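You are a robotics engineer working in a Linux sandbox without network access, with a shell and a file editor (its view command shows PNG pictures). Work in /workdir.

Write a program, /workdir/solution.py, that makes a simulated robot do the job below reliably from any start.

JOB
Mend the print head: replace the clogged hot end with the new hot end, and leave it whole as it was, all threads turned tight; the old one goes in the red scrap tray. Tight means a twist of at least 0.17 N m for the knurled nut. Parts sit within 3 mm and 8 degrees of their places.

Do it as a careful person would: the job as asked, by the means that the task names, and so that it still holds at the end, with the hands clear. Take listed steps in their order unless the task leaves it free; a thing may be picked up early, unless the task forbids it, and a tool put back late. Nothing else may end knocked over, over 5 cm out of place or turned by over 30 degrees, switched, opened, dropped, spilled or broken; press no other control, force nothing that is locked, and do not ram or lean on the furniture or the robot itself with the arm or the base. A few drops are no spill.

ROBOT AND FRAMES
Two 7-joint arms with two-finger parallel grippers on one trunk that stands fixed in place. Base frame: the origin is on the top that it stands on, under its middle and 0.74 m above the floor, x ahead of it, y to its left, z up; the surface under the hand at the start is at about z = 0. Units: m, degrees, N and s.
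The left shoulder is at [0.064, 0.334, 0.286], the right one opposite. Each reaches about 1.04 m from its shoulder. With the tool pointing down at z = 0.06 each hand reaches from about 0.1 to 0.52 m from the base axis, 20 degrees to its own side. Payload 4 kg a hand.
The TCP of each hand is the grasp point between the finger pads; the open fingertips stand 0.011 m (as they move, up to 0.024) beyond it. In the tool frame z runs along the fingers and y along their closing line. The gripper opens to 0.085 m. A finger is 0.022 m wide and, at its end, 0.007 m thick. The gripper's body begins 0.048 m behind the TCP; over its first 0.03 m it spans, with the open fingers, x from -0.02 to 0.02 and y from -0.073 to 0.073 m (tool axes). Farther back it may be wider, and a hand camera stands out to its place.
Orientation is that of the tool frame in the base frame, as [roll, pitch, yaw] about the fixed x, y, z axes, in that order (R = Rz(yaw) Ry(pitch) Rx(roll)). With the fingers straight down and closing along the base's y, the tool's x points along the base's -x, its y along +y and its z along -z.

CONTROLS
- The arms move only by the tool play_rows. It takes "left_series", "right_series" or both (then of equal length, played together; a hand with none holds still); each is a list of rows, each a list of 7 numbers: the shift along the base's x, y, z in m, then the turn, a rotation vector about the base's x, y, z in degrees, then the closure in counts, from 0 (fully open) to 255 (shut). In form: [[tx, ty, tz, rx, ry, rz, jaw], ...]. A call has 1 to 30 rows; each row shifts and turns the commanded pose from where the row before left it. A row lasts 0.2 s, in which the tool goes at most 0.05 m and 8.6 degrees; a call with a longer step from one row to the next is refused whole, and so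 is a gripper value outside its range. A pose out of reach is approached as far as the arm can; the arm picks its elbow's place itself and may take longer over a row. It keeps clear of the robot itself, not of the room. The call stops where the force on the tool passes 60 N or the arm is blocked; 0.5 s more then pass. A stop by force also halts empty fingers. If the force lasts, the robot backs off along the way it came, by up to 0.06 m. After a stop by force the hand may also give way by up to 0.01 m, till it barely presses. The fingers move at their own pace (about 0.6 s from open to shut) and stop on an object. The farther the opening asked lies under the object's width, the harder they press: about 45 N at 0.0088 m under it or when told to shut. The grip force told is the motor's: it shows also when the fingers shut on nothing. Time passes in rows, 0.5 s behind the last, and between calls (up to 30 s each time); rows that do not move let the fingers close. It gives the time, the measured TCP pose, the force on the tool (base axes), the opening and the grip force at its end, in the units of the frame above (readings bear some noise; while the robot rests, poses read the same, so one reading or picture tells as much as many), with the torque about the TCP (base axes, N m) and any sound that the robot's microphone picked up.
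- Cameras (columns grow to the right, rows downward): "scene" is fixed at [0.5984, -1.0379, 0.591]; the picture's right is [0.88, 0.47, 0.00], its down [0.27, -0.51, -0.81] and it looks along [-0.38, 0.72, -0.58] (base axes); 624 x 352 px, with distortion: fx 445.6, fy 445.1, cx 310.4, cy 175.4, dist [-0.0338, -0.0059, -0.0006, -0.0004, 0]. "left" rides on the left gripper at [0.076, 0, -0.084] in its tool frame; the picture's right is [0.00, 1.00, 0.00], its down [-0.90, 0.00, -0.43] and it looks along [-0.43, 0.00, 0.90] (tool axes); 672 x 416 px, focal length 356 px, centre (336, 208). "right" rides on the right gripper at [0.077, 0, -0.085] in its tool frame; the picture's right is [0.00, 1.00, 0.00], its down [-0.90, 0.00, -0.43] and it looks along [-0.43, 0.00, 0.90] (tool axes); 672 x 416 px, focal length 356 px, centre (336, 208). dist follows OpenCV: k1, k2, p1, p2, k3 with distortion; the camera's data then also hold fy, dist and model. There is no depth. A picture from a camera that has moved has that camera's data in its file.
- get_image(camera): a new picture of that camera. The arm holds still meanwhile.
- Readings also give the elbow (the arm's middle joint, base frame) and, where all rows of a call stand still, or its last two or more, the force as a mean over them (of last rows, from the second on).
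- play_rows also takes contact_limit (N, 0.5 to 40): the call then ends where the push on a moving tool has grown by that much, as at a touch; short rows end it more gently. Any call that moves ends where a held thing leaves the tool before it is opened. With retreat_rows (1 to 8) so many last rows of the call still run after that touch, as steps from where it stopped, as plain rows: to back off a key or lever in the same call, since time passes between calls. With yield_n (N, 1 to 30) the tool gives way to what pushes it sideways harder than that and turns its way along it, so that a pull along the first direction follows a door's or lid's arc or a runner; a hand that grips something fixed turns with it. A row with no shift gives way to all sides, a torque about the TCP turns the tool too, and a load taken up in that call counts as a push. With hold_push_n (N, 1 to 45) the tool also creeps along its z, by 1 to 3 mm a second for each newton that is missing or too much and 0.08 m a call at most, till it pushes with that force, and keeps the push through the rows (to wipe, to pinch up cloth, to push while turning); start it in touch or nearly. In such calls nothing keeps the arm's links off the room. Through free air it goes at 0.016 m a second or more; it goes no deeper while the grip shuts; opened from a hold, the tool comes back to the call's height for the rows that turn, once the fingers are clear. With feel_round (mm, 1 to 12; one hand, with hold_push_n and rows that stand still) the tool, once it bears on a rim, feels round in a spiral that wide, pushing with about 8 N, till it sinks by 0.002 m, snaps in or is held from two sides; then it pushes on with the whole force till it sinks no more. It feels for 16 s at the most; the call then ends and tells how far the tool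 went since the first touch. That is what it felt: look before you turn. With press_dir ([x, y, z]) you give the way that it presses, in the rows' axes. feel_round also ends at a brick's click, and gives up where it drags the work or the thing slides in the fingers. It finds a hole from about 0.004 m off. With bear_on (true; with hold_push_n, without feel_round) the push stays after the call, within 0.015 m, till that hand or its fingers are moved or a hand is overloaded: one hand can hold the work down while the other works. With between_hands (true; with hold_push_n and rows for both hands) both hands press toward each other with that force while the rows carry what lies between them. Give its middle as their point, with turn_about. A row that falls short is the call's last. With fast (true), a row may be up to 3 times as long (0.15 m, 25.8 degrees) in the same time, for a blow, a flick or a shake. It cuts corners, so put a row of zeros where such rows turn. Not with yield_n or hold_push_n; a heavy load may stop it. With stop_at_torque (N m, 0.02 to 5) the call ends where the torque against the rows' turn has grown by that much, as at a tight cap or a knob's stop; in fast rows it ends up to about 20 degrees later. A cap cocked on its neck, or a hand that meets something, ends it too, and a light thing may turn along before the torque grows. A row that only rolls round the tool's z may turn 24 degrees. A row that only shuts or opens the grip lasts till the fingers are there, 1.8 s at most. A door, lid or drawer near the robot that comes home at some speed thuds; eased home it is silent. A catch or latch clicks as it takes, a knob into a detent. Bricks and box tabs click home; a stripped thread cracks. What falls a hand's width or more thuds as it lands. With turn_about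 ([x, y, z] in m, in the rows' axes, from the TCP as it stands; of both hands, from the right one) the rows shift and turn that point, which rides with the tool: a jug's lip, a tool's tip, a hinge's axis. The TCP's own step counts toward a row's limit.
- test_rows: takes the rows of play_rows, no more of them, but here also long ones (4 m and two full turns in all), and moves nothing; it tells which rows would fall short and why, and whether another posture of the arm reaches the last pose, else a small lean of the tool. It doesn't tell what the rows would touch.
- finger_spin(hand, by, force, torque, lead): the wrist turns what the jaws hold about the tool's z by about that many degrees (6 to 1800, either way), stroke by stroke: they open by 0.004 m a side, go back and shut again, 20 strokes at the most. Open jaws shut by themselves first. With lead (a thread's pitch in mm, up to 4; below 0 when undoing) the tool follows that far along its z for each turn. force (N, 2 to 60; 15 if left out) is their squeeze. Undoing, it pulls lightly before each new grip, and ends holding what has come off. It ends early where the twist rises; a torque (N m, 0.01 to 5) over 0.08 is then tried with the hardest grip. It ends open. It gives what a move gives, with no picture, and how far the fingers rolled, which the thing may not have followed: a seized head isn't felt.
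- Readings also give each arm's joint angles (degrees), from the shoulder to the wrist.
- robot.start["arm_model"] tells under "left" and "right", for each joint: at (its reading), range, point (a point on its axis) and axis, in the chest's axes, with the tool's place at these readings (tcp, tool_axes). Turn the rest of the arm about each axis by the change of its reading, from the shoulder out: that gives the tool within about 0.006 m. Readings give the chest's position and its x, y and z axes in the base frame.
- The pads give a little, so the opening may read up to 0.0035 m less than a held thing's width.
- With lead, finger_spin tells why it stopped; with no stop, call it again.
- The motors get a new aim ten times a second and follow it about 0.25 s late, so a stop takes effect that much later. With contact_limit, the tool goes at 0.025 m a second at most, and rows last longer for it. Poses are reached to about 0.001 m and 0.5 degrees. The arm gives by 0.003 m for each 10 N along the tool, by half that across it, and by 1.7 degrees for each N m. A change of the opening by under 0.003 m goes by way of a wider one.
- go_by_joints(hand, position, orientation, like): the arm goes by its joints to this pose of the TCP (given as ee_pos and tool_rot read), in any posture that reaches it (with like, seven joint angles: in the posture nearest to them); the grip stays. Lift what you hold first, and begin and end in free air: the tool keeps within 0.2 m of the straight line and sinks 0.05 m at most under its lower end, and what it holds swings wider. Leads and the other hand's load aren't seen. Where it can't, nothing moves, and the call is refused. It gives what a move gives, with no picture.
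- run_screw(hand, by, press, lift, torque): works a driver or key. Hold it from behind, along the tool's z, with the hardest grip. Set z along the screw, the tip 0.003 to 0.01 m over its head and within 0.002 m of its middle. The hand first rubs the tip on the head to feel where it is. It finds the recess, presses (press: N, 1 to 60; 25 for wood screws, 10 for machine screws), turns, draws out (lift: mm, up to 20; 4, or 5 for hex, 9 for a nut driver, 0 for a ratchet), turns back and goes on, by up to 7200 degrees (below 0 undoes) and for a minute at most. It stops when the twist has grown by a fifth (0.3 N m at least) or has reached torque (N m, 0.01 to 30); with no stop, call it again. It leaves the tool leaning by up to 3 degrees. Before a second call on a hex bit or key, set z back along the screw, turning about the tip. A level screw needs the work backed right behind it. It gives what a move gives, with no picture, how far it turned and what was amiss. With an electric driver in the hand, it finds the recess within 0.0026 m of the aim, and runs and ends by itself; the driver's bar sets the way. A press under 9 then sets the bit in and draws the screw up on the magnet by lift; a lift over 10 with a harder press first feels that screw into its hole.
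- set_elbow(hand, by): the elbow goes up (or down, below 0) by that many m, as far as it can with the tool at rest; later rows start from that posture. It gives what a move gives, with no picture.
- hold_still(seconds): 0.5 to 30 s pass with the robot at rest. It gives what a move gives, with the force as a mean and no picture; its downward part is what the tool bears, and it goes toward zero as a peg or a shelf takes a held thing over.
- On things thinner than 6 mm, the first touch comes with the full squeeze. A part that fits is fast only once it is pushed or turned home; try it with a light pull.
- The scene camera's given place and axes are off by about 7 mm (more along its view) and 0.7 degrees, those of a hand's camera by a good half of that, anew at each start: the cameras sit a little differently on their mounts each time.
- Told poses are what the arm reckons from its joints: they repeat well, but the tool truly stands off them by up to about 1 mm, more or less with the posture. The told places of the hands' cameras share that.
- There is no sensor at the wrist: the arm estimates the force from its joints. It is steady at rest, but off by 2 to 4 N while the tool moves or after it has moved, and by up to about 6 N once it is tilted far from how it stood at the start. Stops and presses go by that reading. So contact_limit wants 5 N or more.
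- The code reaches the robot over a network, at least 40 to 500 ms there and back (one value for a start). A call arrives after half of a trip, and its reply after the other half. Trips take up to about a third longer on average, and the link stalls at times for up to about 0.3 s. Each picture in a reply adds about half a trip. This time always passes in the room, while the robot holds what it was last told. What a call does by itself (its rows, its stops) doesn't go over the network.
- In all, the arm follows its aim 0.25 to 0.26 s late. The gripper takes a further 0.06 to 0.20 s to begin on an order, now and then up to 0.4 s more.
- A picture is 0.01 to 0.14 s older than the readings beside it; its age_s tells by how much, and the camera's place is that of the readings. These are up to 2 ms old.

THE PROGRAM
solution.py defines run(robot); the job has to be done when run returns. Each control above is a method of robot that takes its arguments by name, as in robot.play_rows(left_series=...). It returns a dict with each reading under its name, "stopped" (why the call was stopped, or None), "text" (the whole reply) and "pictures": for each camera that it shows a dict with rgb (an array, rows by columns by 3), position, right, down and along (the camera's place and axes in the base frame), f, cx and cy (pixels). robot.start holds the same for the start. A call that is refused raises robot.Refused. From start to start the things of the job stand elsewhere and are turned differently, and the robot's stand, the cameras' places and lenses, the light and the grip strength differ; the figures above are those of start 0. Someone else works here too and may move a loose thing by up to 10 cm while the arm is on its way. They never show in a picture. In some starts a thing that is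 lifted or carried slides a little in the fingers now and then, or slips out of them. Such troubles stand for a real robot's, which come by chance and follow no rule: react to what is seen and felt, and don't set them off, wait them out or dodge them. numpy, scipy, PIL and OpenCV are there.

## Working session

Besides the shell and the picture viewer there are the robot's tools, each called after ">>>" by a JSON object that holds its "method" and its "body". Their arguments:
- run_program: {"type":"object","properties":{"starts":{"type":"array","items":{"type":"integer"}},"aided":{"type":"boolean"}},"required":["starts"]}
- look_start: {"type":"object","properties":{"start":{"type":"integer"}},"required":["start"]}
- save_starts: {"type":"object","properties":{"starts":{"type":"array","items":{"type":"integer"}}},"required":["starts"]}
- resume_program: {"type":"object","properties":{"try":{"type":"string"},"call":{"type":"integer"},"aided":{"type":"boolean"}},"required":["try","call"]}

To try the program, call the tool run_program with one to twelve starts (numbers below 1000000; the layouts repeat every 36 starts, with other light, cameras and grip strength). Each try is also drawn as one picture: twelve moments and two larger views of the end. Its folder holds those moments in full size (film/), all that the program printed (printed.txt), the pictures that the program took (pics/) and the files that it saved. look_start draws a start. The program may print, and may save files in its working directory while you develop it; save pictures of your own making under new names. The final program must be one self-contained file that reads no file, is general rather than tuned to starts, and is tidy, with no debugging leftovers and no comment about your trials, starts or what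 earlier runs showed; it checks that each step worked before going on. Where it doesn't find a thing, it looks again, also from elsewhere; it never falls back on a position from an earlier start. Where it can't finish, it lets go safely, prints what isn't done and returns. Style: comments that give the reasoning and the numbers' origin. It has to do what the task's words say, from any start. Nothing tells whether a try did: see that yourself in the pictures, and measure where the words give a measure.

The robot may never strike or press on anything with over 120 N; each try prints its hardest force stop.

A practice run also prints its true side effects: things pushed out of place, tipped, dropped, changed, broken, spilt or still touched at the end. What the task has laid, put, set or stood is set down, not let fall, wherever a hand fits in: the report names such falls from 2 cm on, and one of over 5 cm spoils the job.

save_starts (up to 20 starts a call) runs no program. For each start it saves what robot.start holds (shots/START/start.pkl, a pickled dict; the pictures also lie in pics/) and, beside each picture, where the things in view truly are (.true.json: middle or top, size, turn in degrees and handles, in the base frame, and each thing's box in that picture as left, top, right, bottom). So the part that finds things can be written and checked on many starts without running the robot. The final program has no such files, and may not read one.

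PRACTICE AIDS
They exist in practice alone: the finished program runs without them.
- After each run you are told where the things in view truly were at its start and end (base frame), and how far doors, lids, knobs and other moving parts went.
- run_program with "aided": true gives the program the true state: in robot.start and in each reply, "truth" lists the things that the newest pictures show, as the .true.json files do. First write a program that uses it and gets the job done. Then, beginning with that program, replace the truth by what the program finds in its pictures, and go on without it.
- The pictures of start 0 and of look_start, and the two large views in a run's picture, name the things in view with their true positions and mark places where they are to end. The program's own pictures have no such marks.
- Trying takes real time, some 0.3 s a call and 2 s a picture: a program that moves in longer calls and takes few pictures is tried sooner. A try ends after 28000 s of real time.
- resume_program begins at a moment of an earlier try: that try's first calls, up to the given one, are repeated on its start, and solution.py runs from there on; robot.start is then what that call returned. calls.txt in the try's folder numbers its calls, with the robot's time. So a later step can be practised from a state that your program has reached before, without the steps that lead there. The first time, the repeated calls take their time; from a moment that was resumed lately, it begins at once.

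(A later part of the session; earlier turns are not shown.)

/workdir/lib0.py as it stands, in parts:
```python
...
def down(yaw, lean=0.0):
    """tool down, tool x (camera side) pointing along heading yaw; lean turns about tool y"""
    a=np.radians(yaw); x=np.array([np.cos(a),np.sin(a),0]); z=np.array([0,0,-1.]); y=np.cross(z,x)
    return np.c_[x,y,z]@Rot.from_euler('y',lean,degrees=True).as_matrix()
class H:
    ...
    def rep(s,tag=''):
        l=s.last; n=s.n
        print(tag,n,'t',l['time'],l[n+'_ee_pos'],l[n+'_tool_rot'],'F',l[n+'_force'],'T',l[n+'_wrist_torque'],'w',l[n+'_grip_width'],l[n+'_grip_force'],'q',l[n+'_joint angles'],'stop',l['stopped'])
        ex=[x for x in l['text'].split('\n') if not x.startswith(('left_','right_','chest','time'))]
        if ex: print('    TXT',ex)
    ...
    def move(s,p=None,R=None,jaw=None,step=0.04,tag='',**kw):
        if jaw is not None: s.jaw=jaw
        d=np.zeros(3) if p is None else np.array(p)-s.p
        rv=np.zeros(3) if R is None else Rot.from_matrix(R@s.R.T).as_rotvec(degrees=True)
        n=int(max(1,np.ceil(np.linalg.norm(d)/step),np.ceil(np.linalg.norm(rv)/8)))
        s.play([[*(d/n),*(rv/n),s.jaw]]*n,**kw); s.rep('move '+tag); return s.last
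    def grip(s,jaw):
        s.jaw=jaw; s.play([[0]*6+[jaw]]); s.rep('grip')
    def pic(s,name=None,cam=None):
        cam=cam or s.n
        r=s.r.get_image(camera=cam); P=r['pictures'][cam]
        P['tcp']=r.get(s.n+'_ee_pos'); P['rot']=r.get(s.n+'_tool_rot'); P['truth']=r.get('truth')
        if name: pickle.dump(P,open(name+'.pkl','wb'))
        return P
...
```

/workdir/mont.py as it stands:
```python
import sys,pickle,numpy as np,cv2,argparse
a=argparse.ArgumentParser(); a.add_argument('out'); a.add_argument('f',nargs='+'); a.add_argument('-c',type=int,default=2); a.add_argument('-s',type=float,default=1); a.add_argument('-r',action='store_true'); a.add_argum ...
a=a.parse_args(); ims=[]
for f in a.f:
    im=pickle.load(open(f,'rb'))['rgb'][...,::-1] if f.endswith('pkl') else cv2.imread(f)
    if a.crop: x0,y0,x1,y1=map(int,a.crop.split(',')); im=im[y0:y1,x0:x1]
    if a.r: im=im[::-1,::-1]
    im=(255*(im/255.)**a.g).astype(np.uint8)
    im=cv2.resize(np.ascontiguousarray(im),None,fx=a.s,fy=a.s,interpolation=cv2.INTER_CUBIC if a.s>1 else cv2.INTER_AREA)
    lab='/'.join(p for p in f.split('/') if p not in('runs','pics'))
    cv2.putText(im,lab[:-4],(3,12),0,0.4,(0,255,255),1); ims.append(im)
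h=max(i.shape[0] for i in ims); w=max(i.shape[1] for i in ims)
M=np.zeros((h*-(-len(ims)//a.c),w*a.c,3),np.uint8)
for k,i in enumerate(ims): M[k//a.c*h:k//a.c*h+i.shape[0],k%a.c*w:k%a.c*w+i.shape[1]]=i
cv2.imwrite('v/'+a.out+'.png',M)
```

>>> {"method": "run_program", "body": {"starts": [0], "aided": true}}

```text
start 0: the program ran to its end; ended at 269 s after 58 calls; force stops 0; side effects: ph nut is still touched; picture: runs/004_start0/film.png
truly, at the start (base frame, m): hot end middle [0.211, -0.404, 0.008], turned -124.0 degrees; hot end clamp middle [0.262, -0.279, 0.047], turned -45.0 degrees; head fan middle [0.262, -0.279, 0.065], turned -45.0 degrees; fan guard middle [0.262, -0.279, 0.077], turned -45.0 degrees; knurled nut middle [0.29, -0.279, 0.089], turned -45.0 degrees; knurled nut middle [0.233, -0.279, 0.089], turned -45.0 degrees; clogged hot end middle [0.256, -0.284, 0.044], turned -45.0 degrees; red scrap tray top [0.495, -0.512, 0.004], turned -45.0 degrees; print head leaflet middle [0.479, -0.128, 0.133], turned -38.0 degrees; scrap tray middle [0.495, -0.512, 0.011], turned -45.0 degrees
truly, at the end (base frame, m): hot end middle [0.211, -0.404, 0.008], turned -124.0 degrees; hot end clamp middle [0.262, -0.279, 0.047], turned -45.0 degrees; head fan middle [0.262, -0.279, 0.065], turned -45.0 degrees; fan guard middle [0.262, -0.279, 0.077], turned -45.0 degrees; knurled nut middle [0.29, -0.279, 0.089], turned -45.0 degrees; knurled nut middle [0.233, -0.278, 0.098], turned -38.0 degrees; clogged hot end middle [0.256, -0.284, 0.044], turned -45.0 degrees; red scrap tray top [0.495, -0.512, 0.004], turned -45.0 degrees; print head leaflet middle [0.479, -0.128, 0.133], turned -38.0 degrees; scrap tray middle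 [0.495, -0.512, 0.011], turned -45.0 degrees
ed pose now lies on the row's line, as far along as the tool got
    TXT ["left joints allow a turn about the tool's z of: [170.0, -200.0]", "stopped in row 10 (left hand): the force on the tool changed by as much as was asked; the commanded pose now lies on the row's line, as far along as the tool got"]
still left t 63.5 [0.2, -0.0998, 0.0239] [-179.9, -0.3, -135.0] F [0.5, -0.6, 0.3] T [0.02, 0.1, -0.03] w 0.0 33.1 q [71.5, 42.0, -0.1, 105.4, -0.4, 32.4, 63.7] stop None
move  left t 64.5 [0.1996, -0.0996, 0.0601] [-179.8, -0.4, -135.0] F [1.1, -1.3, -0.8] T [0.23, 0.15, -0.27] w 0.0 32.8 q [71.3, 37.8, -0.5, 104.5, 0.0, 37.3, 63.3] stop None
    TXT ["left joints allow a turn about the tool's z of: [170.0, -210.0]"]
move  left t 65.8 [0.2006, -0.1002, 0.1605] [180.0, -0.3, -135.0] F [1.3, 0.4, -2.1] T [-0.23, 0.16, -0.26] w 0.0454 0.1 q [70.3, 28.2, -1.7, 98.2, 0.7, 53.4, 62.7] stop None
    TXT ["left joints allow a turn about the tool's z of: [170.0, -270.0]"]
move  left t 67.9 [0.233, -0.2781, 0.1489] [179.9, 0.2, -90.1] F [0.7, -1.3, -0.4] T [0.2, 0.21, -0.06] w 0.0454 0.2 q [78.0, 52.0, 9.9, 54.3, -8.2, 74.6, 20.5] stop None
    TXT ["left joints allow a turn about the tool's z of: [170.0, -220.0]"]
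move  left t 70.6 [0.2335, -0.2787, 0.1081] [179.9, 0.2, -90.1] F [0.2, -1.4, -0.8] T [0.08, -0.05, 0.02] w 0.0454 0.1 q [78.5, 54.3, 11.0, 57.3, -9.6, 69.4, 21.5] stop None
    TXT ["left joints allow a turn about the tool's z of: [180.0, -220.0]"]
move  left t 71.6 [0.2336, -0.2787, 0.1082] [179.9, 0.2, -90.1] F [0.5, -1.0, -0.9] T [0.09, -0.02, -0.05] w 0.0454 0.0 q [78.5, 54.2, 11.0, 57.4, -9.6, 69.3, 21.5] stop None
    TXT ["left joints allow a turn about the tool's z of: [180.0, -220.0]"]
spin left t 148.1 [0.2335, -0.2791, 0.1108] [-179.5, 0.5, 109.8] F [0.3, -2.6, 0.8] T [0.36, 0.0, -0.06] w 0.0355 0.0 q [87.2, 55.8, 32.5, 59.0, -28.4, 71.7, -167.9] stop None
    TXT ['fingers rolled: -920.0', 'strokes: 6']
spin left t 217.1 [0.2331, -0.2788, 0.1126] [179.4, 1.0, 99.8] F [-0.5, -1.8, -1.0] T [0.35, -0.01, -0.01] w 0.0355 0.1 q [85.7, 54.3, 27.0, 59.7, -22.8, 69.5, -161.0] stop None
    TXT ['fingers rolled: -710.0', 'strokes: 5']
spin left t 268.1 [0.2326, -0.2788, 0.1197] [179.1, 0.9, 99.3] F [0.3, -1.0, -0.8] T [0.07, 0.1, -0.17] w 0.024 45.2 q [85.4, 53.8, 25.9, 59.2, -21.3, 70.2, -161.5] stop it has come off its thread and is still held
    TXT ['fingers rolled: -540.0', 'strokes: 4', 'stopped: it has come off its thread and is still held']
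```

```bash
cd /workdir; grep -E "touch|still|^grip" runs/004_start0/printed.txt | cut -c1-170; tail -12 runs/004_start0/calls.txt; R=runs/004_start0; python mont.py m1 $R/f0.pkl $R/f100.pkl $R/f255.pkl $R/n0.pkl $R/n1.pkl $R/n2_?.pkl -c 3 -g 0.8
```

```text
grip left t 8.3 [0.2005, -0.0995, 0.0593] [179.8, 0.2, -135.1] F [1.1, -0.1, -0.3] T [-0.01, 0.07, -0.05] w 0.0851 0.0 q [75.8, 38.1, 6.0, 104.1, -5.8, 38.3, 68.5] stop N
move touch left t 15.2 [0.1998, -0.1002, 0.011] [180.0, -0.2, -135.1] F [0.4, 0.1, 1.1] T [0.02, 0.1, 0.03] w 0.0851 0.1 q [74.6, 43.6, 4.3, 105.6, -6.1, 30.9, 68.8] stop
still left t 16.4 [0.1999, -0.1003, 0.011] [-180.0, -0.2, -135.0] F [-0.2, 0.4, 1.7] T [-0.03, 0.04, 0.0] w 0.0851 0.0 q [74.5, 43.6, 4.3, 105.5, -6.1, 31.0, 68.9] stop N
grip left t 18.9 [0.2005, -0.1, 0.0593] [-180.0, -0.3, -135.0] F [-0.2, 0.2, -1.5] T [-0.1, -0.06, -0.15] w 0.0653 0.0 q [74.6, 38.0, 4.5, 104.3, -4.9, 37.8, 67.9] stop N
move touch left t 24.2 [0.1999, -0.0999, 0.0177] [-180.0, -0.3, -135.1] F [0.3, -0.9, 2.2] T [-0.01, 0.15, -0.04] w 0.0653 0.0 q [74.0, 42.8, 3.5, 105.5, -4.9, 31.7, 67.8
still left t 25.5 [0.2, -0.0999, 0.0178] [-180.0, -0.3, -135.1] F [0.1, -0.9, 1.9] T [0.0, 0.09, -0.07] w 0.0653 0.1 q [73.9, 42.8, 3.4, 105.5, -4.9, 31.7, 67.8] stop Non
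grip left t 27.7 [0.1997, -0.1, 0.0599] [180.0, -0.3, -135.0] F [1.0, 0.0, -0.9] T [-0.03, 0.14, -0.1] w 0.0525 0.0 q [74.0, 37.9, 3.5, 104.3, -4.0, 37.8, 66.9] stop None
move touch left t 32.5 [0.2001, -0.1007, 0.0205] [180.0, -0.3, -135.0] F [0.8, -1.3, -1.0] T [0.26, 0.05, 0.0] w 0.0525 0.0 q [73.4, 42.5, 2.7, 105.3, -3.8, 32.2, 66.8] s
still left t 33.7 [0.2002, -0.1007, 0.0205] [-180.0, -0.3, -135.1] F [0.7, -1.0, -1.3] T [0.19, 0.04, -0.02] w 0.0525 0.0 q [73.4, 42.5, 2.7, 105.3, -3.8, 32.2, 66.9] sto
grip left t 35.8 [0.1995, -0.0997, 0.0599] [-180.0, -0.3, -135.0] F [0.8, -0.1, -1.3] T [-0.11, 0.07, -0.14] w 0.0352 0.1 q [73.4, 37.9, 2.6, 104.4, -3.1, 37.7, 66.1] sto
move touch left t 40.1 [0.2008, -0.0999, 0.023] [-180.0, -0.3, -135.0] F [1.4, 0.1, 1.3] T [-0.08, 0.11, -0.03] w 0.0352 0.0 q [72.9, 42.2, 2.0, 105.3, -2.9, 32.5, 66.0] 
still left t 41.3 [0.2008, -0.0999, 0.023] [-180.0, -0.3, -135.0] F [1.8, 0.8, 1.2] T [-0.18, 0.16, -0.04] w 0.0352 0.1 q [72.8, 42.2, 1.9, 105.3, -2.9, 32.5, 66.0] stop 
grip left t 43.4 [0.1995, -0.1, 0.0599] [-180.0, -0.3, -135.0] F [0.6, -1.9, 0.0] T [0.25, -0.03, -0.18] w 0.0243 0.0 q [72.9, 37.9, 1.8, 104.3, -2.3, 37.7, 65.4] stop No
move touch left t 47.5 [0.1999, -0.1004, 0.024] [-180.0, -0.3, -135.0] F [0.6, -0.8, 0.7] T [0.11, 0.07, 0.01] w 0.0243 0.2 q [72.5, 42.1, 1.3, 105.3, -2.0, 32.6, 65.2] s
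still left t 48.7 [0.1999, -0.1005, 0.024] [-180.0, -0.3, -135.0] F [0.6, -0.9, -0.4] T [0.11, 0.06, 0.02] w 0.0243 0.1 q [72.5, 42.1, 1.2, 105.3, -2.0, 32.6, 65.2] stop 
grip left t 51.0 [0.2002, -0.0995, 0.06] [-180.0, -0.3, -135.0] F [1.0, -1.7, -0.7] T [0.31, 0.11, 0.04] w 0.0112 0.1 q [72.3, 37.8, 1.0, 104.4, -1.5, 37.6, 64.7] stop No
move touch left t 55.0 [0.1997, -0.1001, 0.0245] [-180.0, -0.3, -135.0] F [-0.5, 0.0, 0.7] T [0.06, 0.06, 0.17] w 0.0112 0.1 q [72.0, 42.0, 0.6, 105.3, -1.2, 32.5, 64.4] 
still left t 56.2 [0.1998, -0.1002, 0.0245] [-179.9, -0.3, -135.0] F [-0.4, 0.3, 0.3] T [-0.01, 0.06, 0.13] w 0.0112 0.1 q [72.0, 42.0, 0.5, 105.4, -1.2, 32.5, 64.4] stop
grip left t 58.4 [0.1999, -0.1001, 0.0599] [-179.9, -0.3, -135.0] F [1.0, -1.0, 0.2] T [0.01, 0.13, -0.18] w 0.0 32.7 q [71.8, 37.9, 0.3, 104.3, -0.7, 37.6, 64.0] stop No
move touch left t 62.3 [0.2, -0.0998, 0.0238] [-179.9, -0.3, -135.0] F [0.5, -0.4, 0.7] T [0.01, 0.1, -0.02] w 0.0 33.0 q [71.5, 42.0, -0.1, 105.4, -0.4, 32.4, 63.7] stop
still left t 63.5 [0.2, -0.0998, 0.0239] [-179.9, -0.3, -135.0] F [0.5, -0.6, 0.3] T [0.02, 0.1, -0.03] w 0.0 33.1 q [71.5, 42.0, -0.1, 105.4, -0.4, 32.4, 63.7] stop None
spin left t 268.1 [0.2326, -0.2788, 0.1197] [179.1, 0.9, 99.3] F [0.3, -1.0, -0.8] T [0.07, 0.1, -0.17] w 0.024 45.2 q [85.4, 53.8, 25.9, 59.2, -21.3, 70.2, -161.5] stop 
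    TXT ['fingers rolled: -540.0', 'strokes: 4', 'stopped: it has come off its thread and is still held']
47 65.8 s play_rows
48 67.9 s play_rows
49 68.1 s get_image
50 70.6 s play_rows
51 71.6 s play_rows
52 71.8 s get_image
53 148.1 s finger_spin
54 148.4 s get_image
55 217.1 s finger_spin
56 217.4 s get_image
57 268.1 s finger_spin
58 268.4 s get_image
```

View /workdir/v/m1.png

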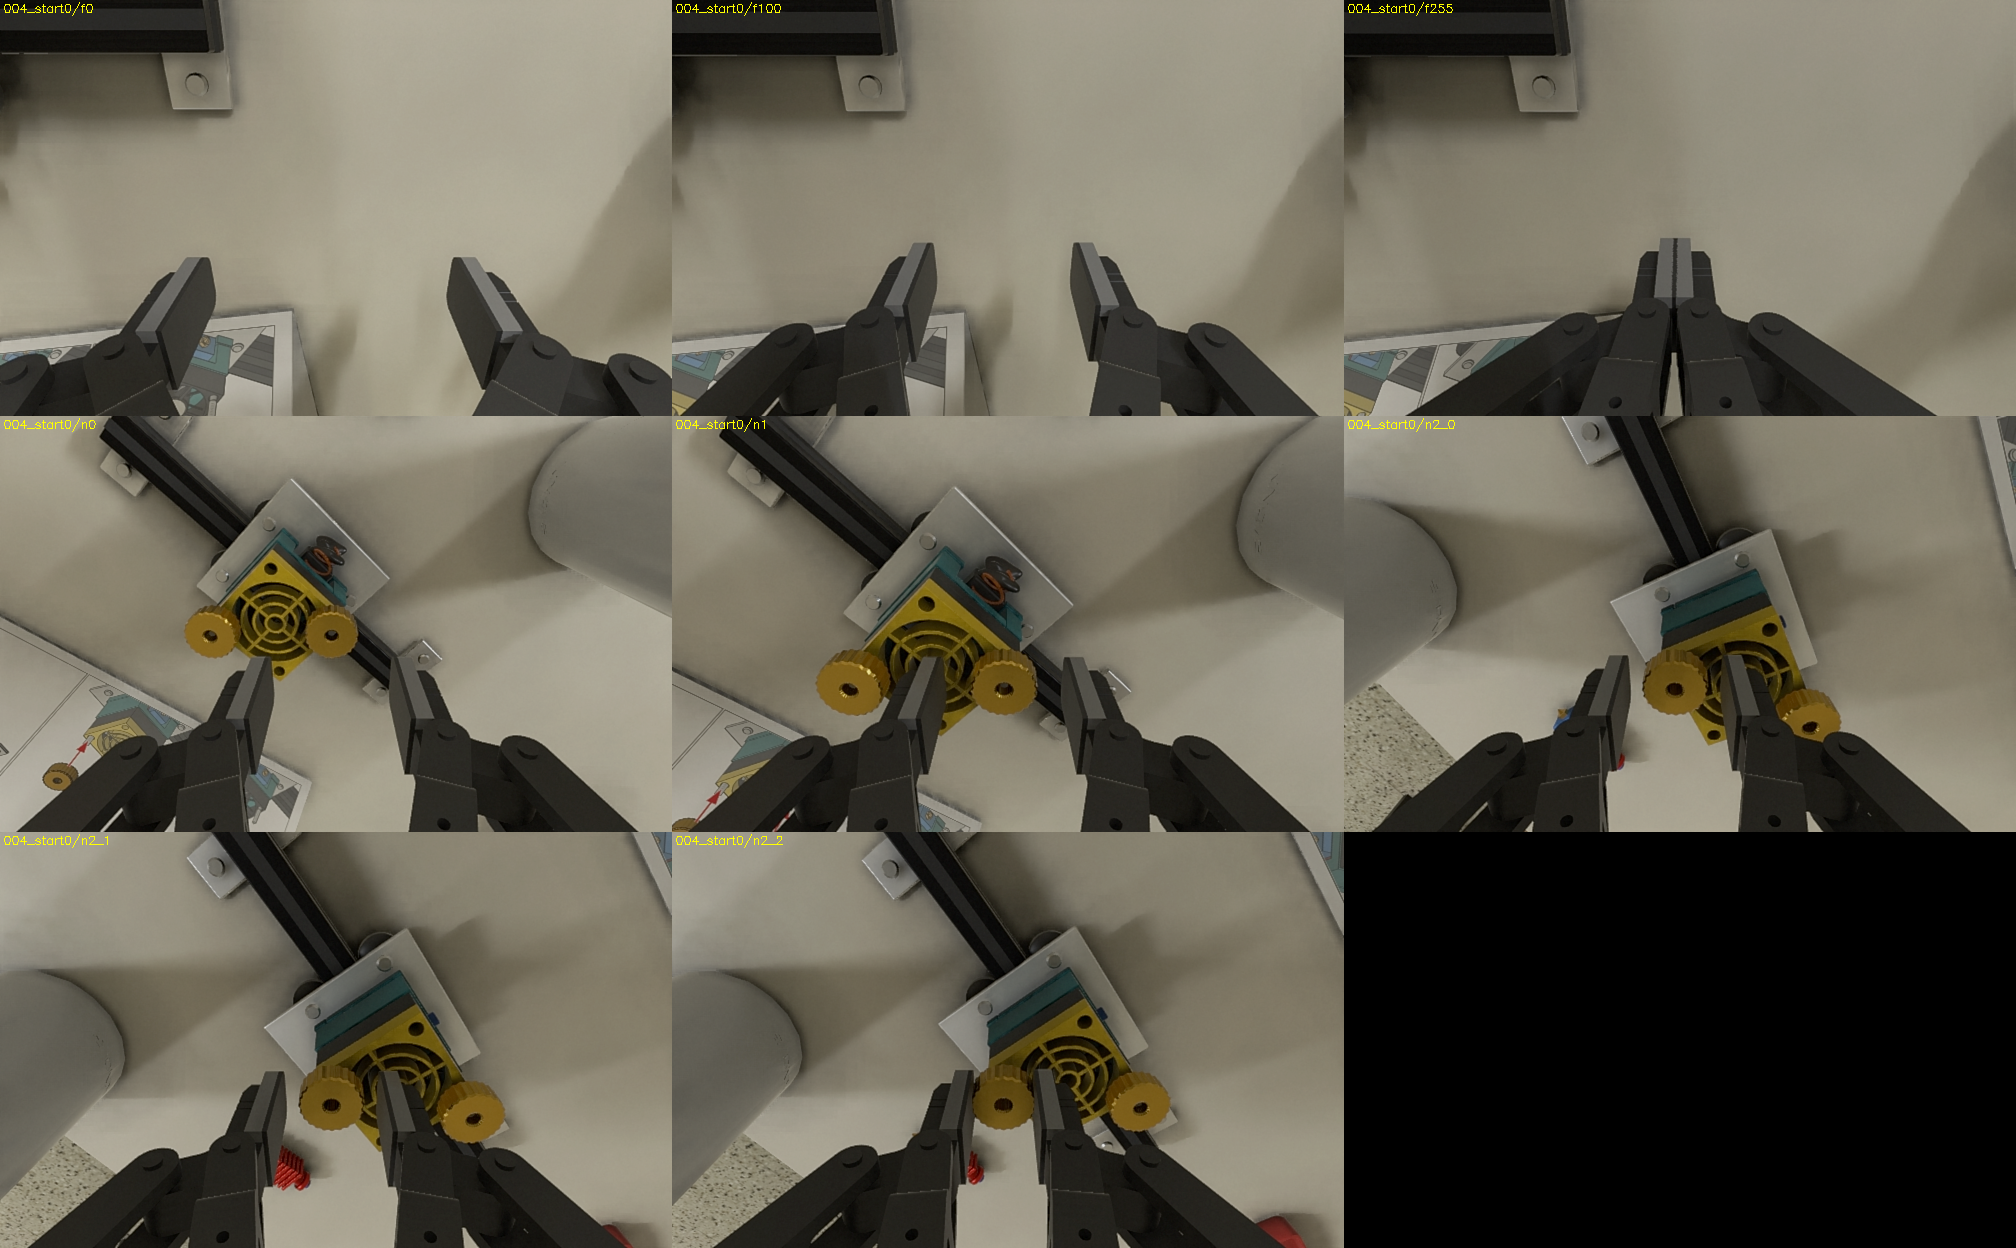

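```bash
cd /workdir; cat > e3.py <<'E'
def jw(w): return float(np.clip(255*(1-w/0.085),0,255))
def tr(L):
    P=L.pic(cam='scene')
    print('   TRUTH',[(t['name'],t['centre'],t['yaw'],t['tilt']) for t in P['truth'] if 'centre' in t and 'leaf' not in t['name'] and 'tray' not in t['name']])
def views(L,c,name):
    j=L.jaw
    L.move(L.p*[1,1,0]+[0,0,0.15],jaw=0)
    for y in (135,225,315,405):
        L.move(None,down(y-20) if y>135 else down(225))
        L.move([c[0],c[1],c[2]],down(y)); L.pic('%s_%d'%(name,y))
    L.move([c[0],c[1],0.15],down(315))
def run(robot):
    L=H(robot,'left'); L.jaw=255
    c=np.array([0.2616,-0.2786,0.0])
    def put(xy,z,yaw,w):
        L.move(L.p*[1,1,0]+[0,0,0.15],step=0.01); L.pic('held%d'%L.k); L.k+=1
        L.move([*xy,0.15],down(yaw)); L.move([*xy,z+0.01]); L.move([*xy,z-0.006],step=0.002,contact_limit=6,tag='put'); L.grip(jw(w)); L.move([*xy,0.07]); L.pic('lay%d'%L.k); L.move([*xy,0.15])
    L.move(L.p+[0,0,0.03]); L.move(None,down(350))
    put((0.15,-0.07),0.026,270,0.04)
    n=c+[0.0283,0,0]
    L.move(n+[0,0,0.15],down(180))
    L.move(n+[0,0,0.108],contact_limit=8); L.move(n+[0,0,0.108])
    for i in range(5):
        L.last=robot.finger_spin(hand='left',by=-1800,force=30,lead=-1.0); L.rep('spin'); tr(L)
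        if L.last['left_grip_force']>3: break
    L.jaw=255
    put((0.19,-0.04),0.026,270,0.04)
    views(L,c+[0,0,0.115],'guard')
    L.move(c+[0,0,0.15],down(225),jaw=jw(0.066)); L.move(c+[0,0,0.0955],contact_limit=8); L.move(c+[0,0,0.0955]); L.grip(255); L.pic('guard_grip')
    put((0.22,-0.11),0.0225,225,0.066); tr(L)
    views(L,c+[0,0,0.11],'fan')
    L.move(c+[0,0,0.15],down(225),jaw=jw(0.066)); L.move(c+[0,0,0.081],contact_limit=8); L.move(c+[0,0,0.081]); L.grip(255); L.pic('fan_grip')
    put((0.13,-0.15),0.023,225,0.066); tr(L)
    views(L,c+[0,0,0.11],'clamp')
    L.move(c+[0,0,0.15],down(225),jaw=jw(0.068)); L.move(c+[0,0,0.063],contact_limit=8); L.move(c+[0,0,0.063]); L.grip(255); L.pic('clamp_grip')
    put((0.29,-0.17),0.027,225,0.068); tr(L)
    views(L,c+[0,0,0.11],'old')
E
cat lib0.py e3.py > solution.py
```

```text
(no output)
```

>>> {"method": "resume_program", "body": {"try": "004_start0", "call": 57, "aided": true}}

```text
start 0: the program ran to its end; ended at 677 s after 133 calls; force stops 0; side effects: none; picture: runs/005_start0/film.png
truly, at the start (base frame, m): hot end middle [0.211, -0.404, 0.008], turned -124.0 degrees; hot end clamp middle [0.262, -0.279, 0.047], turned -45.0 degrees; head fan middle [0.262, -0.279, 0.065], turned -45.0 degrees; fan guard middle [0.262, -0.279, 0.077], turned -45.0 degrees; knurled nut middle [0.29, -0.279, 0.089], turned -45.0 degrees; knurled nut middle [0.233, -0.279, 0.089], turned -45.0 degrees; clogged hot end middle [0.256, -0.284, 0.044], turned -45.0 degrees; red scrap tray top [0.495, -0.512, 0.004], turned -45.0 degrees; print head leaflet middle [0.479, -0.128, 0.133], turned -38.0 degrees; scrap tray middle [0.495, -0.512, 0.011], turned -45.0 degrees
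truly, at the end (base frame, m): hot end middle [0.211, -0.404, 0.008], turned -124.0 degrees; hot end clamp middle [0.289, -0.17, 0.011], turned -45.0 degrees; head fan middle [0.13, -0.15, 0.008], turned -45.0 degrees; fan guard middle [0.219, -0.111, 0.005], turned -45.0 degrees; knurled nut middle [0.259, -0.206, 0.007], turned 92.0 degrees; clogged hot end middle [0.256, -0.284, 0.044], turned -45.0 degrees; red scrap tray top [0.495, -0.512, 0.004], turned -45.0 degrees; print head leaflet middle [0.479, -0.128, 0.133], turned -38.0 degrees; scrap tray middle [0.495, -0.512, 0.011], turned -45.0 degrees
.2896, -0.1706, 0.1504] [-180.0, 0.1, -135.2] F [0.5, -3.0, -2.0] T [0.43, 0.18, -0.1] w 0.0851 0.1 q [82.7, 42.8, 32.1, 78.2, -23.3, 65.5, 87.3] stop None
    TXT ["left joints allow a turn about the tool's z of: [140.0, -290.0]"]
move  left t 657.7 [0.2898, -0.1706, 0.1502] [-180.0, 0.1, -134.7] F [-0.4, -2.5, -1.9] T [0.39, 0.1, -0.12] w 0.0851 0.1 q [82.8, 42.8, 32.2, 78.2, -23.3, 65.6, 86.8] stop None
    TXT ["left joints allow a turn about the tool's z of: [140.0, -290.0]"]
move  left t 660.8 [0.2616, -0.2783, 0.1092] [-180.0, -0.2, 134.8] F [0.5, -0.7, -0.8] T [0.12, 0.07, 0.18] w 0.0851 0.1 q [75.1, 55.3, 9.0, 54.7, -7.9, 70.7, 157.9] stop None
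    TXT ["left joints allow a turn about the tool's z of: [30.0, -360.0]"]
move  left t 663.7 [0.2612, -0.2784, 0.1089] [-179.7, 0.1, -154.7] F [0.1, 0.4, -1.0] T [-0.05, -0.04, -0.05] w 0.0851 0.0 q [81.7, 56.1, 24.9, 56.1, -21.5, 71.5, 94.6] stop None
    TXT ["left joints allow a turn about the tool's z of: [110.0, -290.0]"]
move  left t 665.1 [0.2606, -0.2787, 0.1109] [179.8, 0.1, -135.2] F [0.7, -0.6, -0.9] T [0.1, 0.14, 0.02] w 0.0851 0.0 q [82.6, 56.7, 28.0, 55.1, -24.2, 73.3, 76.3] stop None
    TXT ["left joints allow a turn about the tool's z of: [120.0, -270.0]"]
move  left t 668.2 [0.2612, -0.2789, 0.1102] [-179.9, 0.0, -64.9] F [0.4, -1.7, -0.3] T [0.23, 0.11, 0.03] w 0.0851 0.0 q [87.7, 59.1, 42.1, 55.7, -36.2, 76.3, 11.9] stop None
    TXT ["left joints allow a turn about the tool's z of: [200.0, -200.0]"]
move  left t 669.5 [0.2617, -0.2782, 0.1101] [179.7, -0.1, -45.0] F [0.5, -1.3, 0.4] T [0.33, -0.01, -0.08] w 0.0851 0.1 q [89.1, 59.9, 46.5, 56.5, -40.4, 77.1, -5.8] stop None
    TXT ["left joints allow a turn about the tool's z of: [220.0, -180.0]"]
move  left t 672.4 [0.262, -0.2779, 0.1092] [-179.6, 0.0, 24.9] F [0.4, -1.0, 0.1] T [0.15, 0.04, 0.19] w 0.0851 0.1 q [91.7, 63.3, 56.8, 55.5, -49.0, 81.8, -72.5] stop None
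    TXT ["left joints allow a turn about the tool's z of: [280.0, -110.0]"]
move  left t 673.7 [0.2614, -0.279, 0.1104] [179.7, 0.1, 45.1] F [0.7, -0.6, -1.9] T [0.06, 0.13, -0.05] w 0.0851 0.0 q [93.2, 64.1, 60.8, 56.5, -52.4, 82.5, -91.0] stop None
    TXT ["left joints allow a turn about the tool's z of: [300.0, -90.0]"]
move  left t 677.2 [0.2616, -0.279, 0.1505] [180.0, -0.1, -45.3] F [1.1, -1.5, -0.1] T [0.19, 0.27, -0.16] w 0.0851 0.1 q [88.3, 57.6, 46.4, 52.6, -38.1, 82.0, -7.6] stop None
    TXT ["left joints allow a turn about the tool's z of: [200.0, -170.0]"]
```

```bash
cd /workdir; R=runs/005_start0; grep -v 'TXT \["left joints allow[^"]*"\]' $R/printed.txt | cut -c1-330 | head -60; python mont.py m1 $R/held?.pkl $R/lay?.pkl $R/*_grip.pkl -c 4 -g 0.8 -s 0.7
```

```text
move  left t 269.2 [0.2326, -0.2785, 0.1494] [179.1, 0.9, 99.3] F [1.2, -1.0, -1.5] T [0.06, 0.04, -0.04] w 0.024 45.0 q [85.3, 52.2, 26.3, 56.8, -20.6, 74.1, -162.2] stop None
move  left t 272.7 [0.2332, -0.2788, 0.1502] [-179.9, 0.2, -9.7] F [0.3, -0.7, -1.0] T [0.06, 0.04, -0.1] w 0.024 44.3 q [74.7, 51.9, 1.9, 53.9, -1.7, 74.4, -63.4] stop None
move  left t 273.7 [0.233, -0.2788, 0.1495] [-179.9, 0.2, -9.6] F [0.7, 0.0, 0.1] T [-0.02, 0.09, -0.02] w 0.024 45.1 q [74.7, 52.0, 1.9, 53.9, -1.7, 74.4, -63.5] stop None
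move  left t 276.7 [0.1701, -0.1204, 0.1486] [-179.9, -0.3, -70.7] F [1.2, 0.0, -0.4] T [-0.13, 0.05, -0.05] w 0.0 36.0 q [66.4, 31.4, -14.7, 96.6, 9.7, 52.9, -14.2] stop stopped in row 10 (left hand): the held thing left the tool; the commanded pose is now the measured one
    TXT ["left joints allow a turn about the tool's z of: [240.0, -200.0]", 'heard: thud', 'stopped in row 10 (left hand): the held thing left the tool; the commanded pose is now the measured one']
move  left t 278.2 [0.1505, -0.0706, 0.0357] [-179.9, -0.2, -70.6] F [-0.3, 0.1, -0.5] T [0.06, -0.01, 0.17] w 0.0 36.1 q [69.5, 38.3, -10.9, 113.0, 14.0, 29.8, -19.8] stop None
move put left t 280.5 [0.1499, -0.0697, 0.0239] [-179.9, -0.2, -70.6] F [1.5, -0.3, 0.9] T [0.06, 0.18, 0.26] w 0.0 36.3 q [70.1, 39.7, -10.3, 113.5, 14.5, 27.8, -20.3] stop stopped in row 8 (left hand): the force on the tool changed by as much as was asked; the commanded pose now lies on the row's line, as far along as the tool
    TXT ["left joints allow a turn about the tool's z of: [250.0, -210.0]", "stopped in row 8 (left hand): the force on the tool changed by as much as was asked; the commanded pose now lies on the row's line, as far along as the tool got"]
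grip left t 281.8 [0.1498, -0.0696, 0.0238] [-179.9, -0.2, -70.6] F [1.2, -0.9, 1.3] T [0.14, 0.12, 0.17] w 0.04 0.0 q [70.1, 39.7, -10.3, 113.5, 14.5, 27.8, -20.3] stop None
move  left t 282.9 [0.1503, -0.0699, 0.0703] [-179.9, -0.3, -70.6] F [-0.3, 0.2, -0.6] T [-0.25, -0.07, -0.13] w 0.04 0.0 q [68.2, 34.0, -12.7, 111.9, 12.6, 35.1, -18.6] stop None
move  left t 284.4 [0.149, -0.0705, 0.1497] [-179.9, -0.4, -70.6] F [0.3, 0.6, -0.6] T [-0.17, -0.04, -0.13] w 0.04 0.0 q [65.9, 25.5, -15.8, 107.0, 9.3, 48.3, -15.8] stop None
move  left t 288.1 [0.291, -0.2788, 0.1495] [-179.8, -0.1, 180.0] F [1.7, -0.3, 0.2] T [0.01, 0.33, -0.08] w 0.04 0.0 q [56.8, 59.5, -38.0, 46.9, 32.3, 81.3, 96.2] stop None
move  left t 290.5 [0.2898, -0.2788, 0.1078] [-179.9, -0.1, -179.8] F [1.4, -1.2, 0.9] T [0.12, 0.24, 0.2] w 0.04 0.0 q [56.3, 61.6, -37.1, 50.7, 33.1, 75.9, 94.8] stop None
move  left t 291.4 [0.2898, -0.2787, 0.1082] [-179.8, -0.1, -179.8] F [1.4, -1.1, 0.3] T [0.1, 0.25, 0.14] w 0.04 0.1 q [56.3, 61.5, -37.1, 50.7, 33.1, 75.9, 94.8] stop None
spin left t 369.1 [0.29, -0.2789, 0.1107] [-179.6, 0.5, 99.9] F [0.5, -1.3, -0.5] T [0.31, -0.09, -0.07] w 0.0355 0.1 q [77.5, 57.1, 22.3, 52.6, -20.0, 73.0, -158.9] stop None
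    TXT ['fingers rolled: -1000.0', 'strokes: 6']
   TRUTH [('hot end', [0.211, -0.404, 0.008], -124.0, 0), ('hot end clamp', [0.262, -0.279, 0.047], -45.0, 0), ('head fan', [0.262, -0.279, 0.066], -45.0, 0), ('fan guard', [0.262, -0.279, 0.078], -45.0, 0), ('knurled nut', [0.29, -0.279, 0.091], -126.0, 0), ('clogged hot end', [0.256, -0.284, 0.044], -45.0, 0)]
spin left t 438.7 [0.2897, -0.2789, 0.114] [179.5, 0.5, 100.1] F [1.3, 0.2, -0.9] T [-0.02, 0.11, -0.22] w 0.0355 0.0 q [78.4, 56.9, 23.7, 52.8, -20.2, 73.1, -159.2] stop None
    TXT ['fingers rolled: -720.0', 'strokes: 5']
   TRUTH [('hot end', [0.211, -0.404, 0.008], -124.0, 0), ('hot end clamp', [0.262, -0.279, 0.047], -45.0, 0), ('head fan', [0.262, -0.279, 0.066], -45.0, 0), ('fan guard', [0.262, -0.279, 0.078], -45.0, 0), ('knurled nut', [0.29, -0.279, 0.093], -127.0, 0), ('clogged hot end', [0.256, -0.284, 0.044], -45.0, 0)]
spin left t 489.6 [0.2893, -0.2796, 0.12] [179.7, 0.0, 99.5] F [0.8, 0.1, -1.0] T [0.03, 0.13, -0.23] w 0.024 44.4 q [78.0, 57.1, 23.3, 51.0, -19.8, 75.0, -159.0] stop it has come off its thread and is still held
    TXT ['fingers rolled: -540.0', 'strokes: 4', 'stopped: it has come off its thread and is still held']
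   TRUTH [('hot end', [0.211, -0.404, 0.008], -124.0, 0), ('hot end clamp', [0.262, -0.279, 0.047], -45.0, 0), ('head fan', [0.262, -0.279, 0.066], -45.0, 0), ('fan guard', [0.262, -0.279, 0.078], -45.0, 0), ('knurled nut', [0.289, -0.279, 0.099], 51.0, 1), ('clogged hot end', [0.256, -0.284, 0.044], -45.0, 0)]
move  left t 491.3 [0.2901, -0.2794, 0.15] [179.7, 0.0, 99.5] F [0.4, -1.0, -0.5] T [0.1, -0.01, -0.17] w 0.024 44.5 q [77.7, 55.7, 23.6, 48.2, -19.4, 79.1, -159.6] stop None
move  left t 494.4 [0.2596, -0.2089, 0.15] [179.8, 0.1, 149.3] F [0.6, 0.1, 0.1] T [0.01, 0.01, 0.09] w 0.024 44.6 q [101.5, 78.8, 107.0, 72.9, -83.7, 109.3, -175.2] stop None
    TXT ["left hand out of reach, approached as far as the arm can: row 7 (row 7: the arm would meet the robot's body; short by 0.007 m and 4.0 degrees)", "left joints allow a turn about the tool's z of: [360.0, 0.0]"]
move  left t 495.4 [0.2599, -0.2088, 0.1502] [179.8, 0.1, 149.4] F [0.9, 0.1, 0.7] T [0.01, 0.06, 0.02] w 0.024 45.2 q [101.5, 78.8, 107.0, 72.9, -83.6, 109.3, -175.2] stop None
    TXT ["left hand out of reach, approached as far as the arm can: row 1 (row 1: the arm would meet the robot's body; short by 0.036 m and 0.0 degrees)", "left joints allow a turn about the tool's z of: [360.0, 0.0]"]
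move put left t 521.3 [0.2588, -0.2066, 0.1477] [179.8, 0.1, 149.3] F [1.2, 0.4, 0.4] T [-0.09, 0.01, -0.04] w 0.024 45.1 q [99.8, 84.6, 116.7, 73.7, -92.1, 117.1, -174.7] stop None
grip left t 522.6 [0.2588, -0.2066, 0.1477] [179.8, 0.1, 149.3] F [1.1, 0.3, 0.9] T [-0.1, 0.0, -0.04] w 0.0397 0.0 q [99.9, 84.6, 116.7, 73.7, -92.1, 117.0, -174.7] stop None
    TXT ["left joints allow a turn about the tool's z of: [350.0, 0.0]", 'heard: thud']
move  left t 523.5 [0.2588, -0.2066, 0.1477] [179.8, 0.1, 149.3] F [1.4, -0.1, 1.0] T [-0.03, 0.02, -0.03] w 0.0397 0.0 q [99.9, 84.6, 116.7, 73.7, -92.1, 117.0, -174.7] stop None
    TXT ["left hand out of reach, approached as far as the arm can: row 1 (row 1: the arm would meet the robot's body; short by 0.039 m and 0.0 degrees)", "left joints allow a turn about the tool's z of: [350.0, 0.0]"]
move  left t 524.8 [0.2588, -0.2066, 0.1477] [179.8, 0.1, 149.3] F [1.0, 0.2, 0.2] T [-0.05, 0.0, -0.06] w 0.0397 0.1 q [99.9, 84.6, 116.7, 73.7, -92.1, 117.0, -174.7] stop None
    TXT ["left hand out of reach, approached as far as the arm can: row 1 (row 1: the arm would meet the robot's body; short by 0.036 m and 0.0 degrees)", "left joints allow a turn about the tool's z of: [350.0, 0.0]"]
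move  left t 526.3 [0.2586, -0.2066, 0.1505] [179.9, 0.1, 149.3] F [0.1, -0.1, -1.9] T [-0.03, -0.07, -0.16] w 0.0851 0.1 q [99.8, 84.3, 116.7, 73.5, -91.9, 117.1, -174.7] stop None
move  left t 527.2 [0.2586, -0.2066, 0.1502] [179.8, 0.1, 149.9] F [0.7, -0.3, -1.4] T [0.04, 0.0, -0.11] w 0.0851 0.0 q [99.8, 84.3, 116.7, 73.5, -91.9, 117.1, -175.2] stop None
    TXT ['left hand out of reach, approached as far as the arm can: row 1 (row 1: joint 6, 7 at its end (1 is at the shoulder); short by 0.0 m and 7.0 degrees)', "left joints allow a turn about the tool's z of: [350.0, 0.0]"]
move  left t 528.5 [0.2611, -0.278, 0.114] [179.7, -0.4, 134.7] F [0.0, 0.9, -0.5] T [-0.15, 0.15, -0.12] w 0.0851 0.1 q [96.5, 79.0, 98.1, 55.4, -85.0, 103.2, -174.5] stop None
move  left t 529.8 [0.2609, -0.2781, 0.1143] [179.8, -0.1, 135.8] F [0.8, -0.9, -1.1] T [0.1, 0.21, -0.11] w 0.0851 0.0 q [96.8, 79.0, 98.2, 56.0, -85.1, 103.0, -175.2] stop None
    TXT ['left hand out of reach, approached as far as the arm can: row 1 (row 1: joint 7 at its end (1 is at the shoulder); short by 0.0 m and 7.0 degrees)', "left joints allow a turn about the tool's z of: [350.0, 0.0]"]
move  left t 530.8 [0.2594, -0.2779, 0.1148] [179.8, -0.1, 135.8] F [0.8, -1.2, 0.5] T [0.19, 0.22, -0.13] w 0.0851 0.2 q [97.0, 78.9, 98.2, 56.3, -85.0, 103.0, -175.2] stop None
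    TXT ['left hand out of reach, approached as far as the arm can: row 1 (row 1: joint 7 at its end (1 is at the shoulder); short by 0.002 m and 7.0 degrees)', "left joints allow a turn about the tool's z of: [350.0, 0.0]"]
move  left t 532.0 [0.2596, -0.2779, 0.1148] [179.8, -0.1, 135.8] F [1.6, -1.8, 0.2] T [0.27, 0.32, -0.1] w 0.0851 0.1 q [97.0, 78.9, 98.2, 56.2, -85.0, 103.0, -175.2] stop None
    TXT ['left hand out of reach, approached as far as the arm can: row 1 (row 1: joint 7 at its end (1 is at the shoulder); short by 0.0 m and 8.0 degrees)', "left joints allow a turn about the tool's z of: [350.0, 0.0]"]
move  left t 532.9 [0.2596, -0.2779, 0.1148] [179.8, -0.1, 135.8] F [1.5, -1.7, 0.3] T [0.25, 0.27, -0.1] w 0.0851 0.0 q [97.0, 78.9, 98.2, 56.2, -85.0, 103.0, -175.2] stop None
    TXT ['left hand out of reach, approached as far as the arm can: row 1 (row 1: joint 7 at its end (1 is at the shoulder); short by 0.0 m and 8.0 degrees)', "left joints allow a turn about the tool's z of: [350.0, 0.0]"]
move  left t 536.8 [0.2606, -0.2779, 0.1147] [-179.8, -0.1, 25.3] F [-0.2, -0.1, -0.4] T [-0.07, -0.08, -0.01] w 0.0851 0.0 q [96.9, 77.8, 95.6, 55.9, -82.7, 101.5, -64.9] stop None
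move  left t 538.2 [0.2607, -0.2787, 0.1146] [179.9, 0.4, 45.0] F [1.8, 0.1, -1.0] T [-0.16, 0.29, 0.09] w 0.0851 0.0 q [97.0, 77.9, 95.9, 56.6, -83.3, 101.4, -84.1] stop None
move  left t 541.6 [0.2621, -0.2783, 0.1499] [-179.9, -0.1, -45.3] F [0.0, -0.1, -1.2] T [-0.02, -0.03, -0.03] w 0.0851 0.1 q [96.0, 73.9, 94.1, 53.2, -79.2, 102.6, 4.4] stop None
move  left t 544.8 [0.2623, -0.2786, 0.1495] [-180.0, -0.2, -134.9] F [1.6, -1.1, 0.2] T [0.18, 0.19, 0.06] w 0.0659 0.1 q [95.8, 72.3, 90.1, 53.3, -75.9, 100.5, 93.7] stop None
move  left t 547.6 [0.2613, -0.2788, 0.0954] [-180.0, -0.1, -134.8] F [0.3, -0.7, -0.4] T [0.08, 0.02, 0.07] w 0.0659 0.0 q [97.2, 76.4, 88.4, 57.4, -77.8, 96.0, 95.5] stop None
move  left t 548.6 [0.2621, -0.2784, 0.0958] [-180.0, -0.2, -134.8] F [-0.2, -1.2, -0.8] T [0.06, -0.08, -0.01] w 0.0659 0.1 q [97.1, 76.4, 88.4, 57.5, -77.8, 96.0, 95.6] stop None
grip left t 550.8 [0.2621, -0.2784, 0.0959] [-180.0, -0.2, -134.7] F [0.0, 0.2, -0.9] T [-0.14, -0.01, -0.07] w 0.0499 45.0 q [97.1, 76.3, 88.4, 57.5, -77.8, 96.0, 95.5] stop None
move  left t 553.1 [0.2618, -0.2784, 0.1498] [-180.0, -0.2, -134.6] F [1.9, -2.0, -1.4] T [0.22, 0.04, -0.29] w 0.0499 45.0 q [95.9, 72.1, 89.8, 53.3, -75.6, 100.4, 93.4] stop None
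move  left t 557.3 [0.2195, -0.1093, 0.1495] [179.8, 0.2, -135.2] F [1.2, -1.7, -0.4] T [0.24, -0.02, 0.02] w 0.0499 44.6 q [93.9, 34.2, 37.0, 96.7, -23.5, 57.3, 86.5] stop None
move  left t 558.7 [0.2204, -0.1101, 0.0327] [179.9, 0.1, -135.2] F [-0.2, -0.1, 0.7] T [-0.13, -0.02, -0.01] w 0.0499 44.5 q [89.1, 45.2, 29.9, 102.2, -32.1, 41.5, 93.3] stop None
move put left t 561.1 [0.2207, -0.1111, 0.0228] [-180.0, -0.1, -135.3] F [0.3, -0.9, -0.2] T [0.03, -0.03, 0.01] w 0.0499 45.3 q [88.3, 46.0, 28.6, 102.5, -32.7, 39.9, 93.9] stop stopped in row 9 (left hand): the force on the tool changed by as much as was asked; the commanded pose now lies on the row's line, as far along as the
    TXT ["left joints allow a turn about the tool's z of: [160.0, -110.0]", "stopped in row 9 (left hand): the force on the tool changed by as much as was asked; the commanded pose now lies on the row's line, as far along as the tool got"]
grip left t 562.5 [0.2207, -0.1111, 0.0228] [-180.0, -0.1, -135.3] F [-0.1, -1.0, -0.7] T [0.05, -0.1, 0.0] w 0.0656 0.1 q [88.3, 46.0, 28.6, 102.5, -32.7, 39.9, 93.9] stop None
```

View /workdir/v/m1.png

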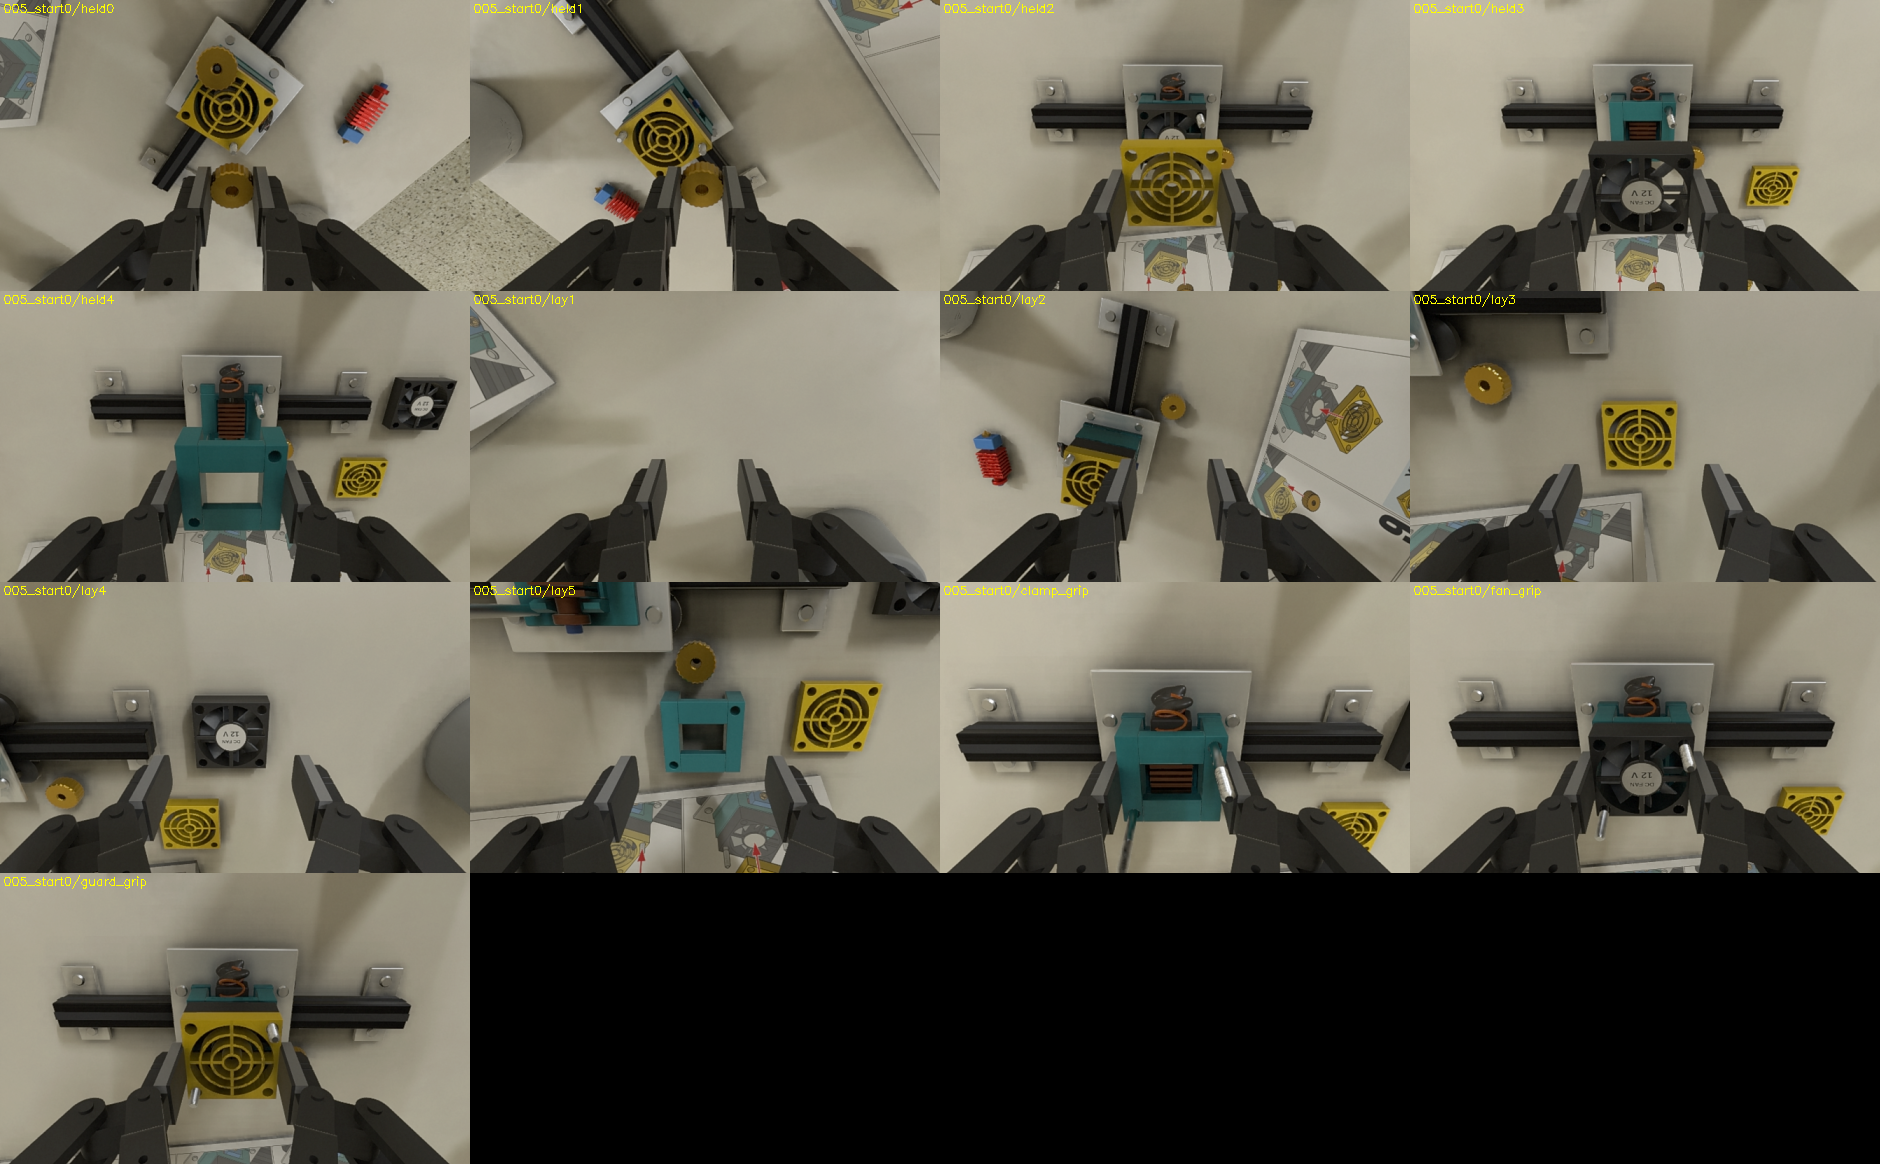

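```bash
cd /workdir; R=runs/005_start0; python mont.py m1 $R/old_*.pkl  -c 2 -g 0.7 -s 3.2 --crop 196,40,476,300;  python mont.py m2 $R/guard_[1-4]*.pkl $R/fan_[1-4]*.pkl $R/clamp_[1-4]*.pkl  -c 4 -g 0.7 -s 1.7 --crop 196,60,476,320; python mont.py m3 $R/film/*.png -c 3; ls $R/pics | grep scene
```

```text
088_scene.json
088_scene.png
091_scene.json
091_scene.png
094_scene.json
094_scene.png
137_scene.json
137_scene.png
167_scene.json
167_scene.png
197_scene.json
197_scene.png
```

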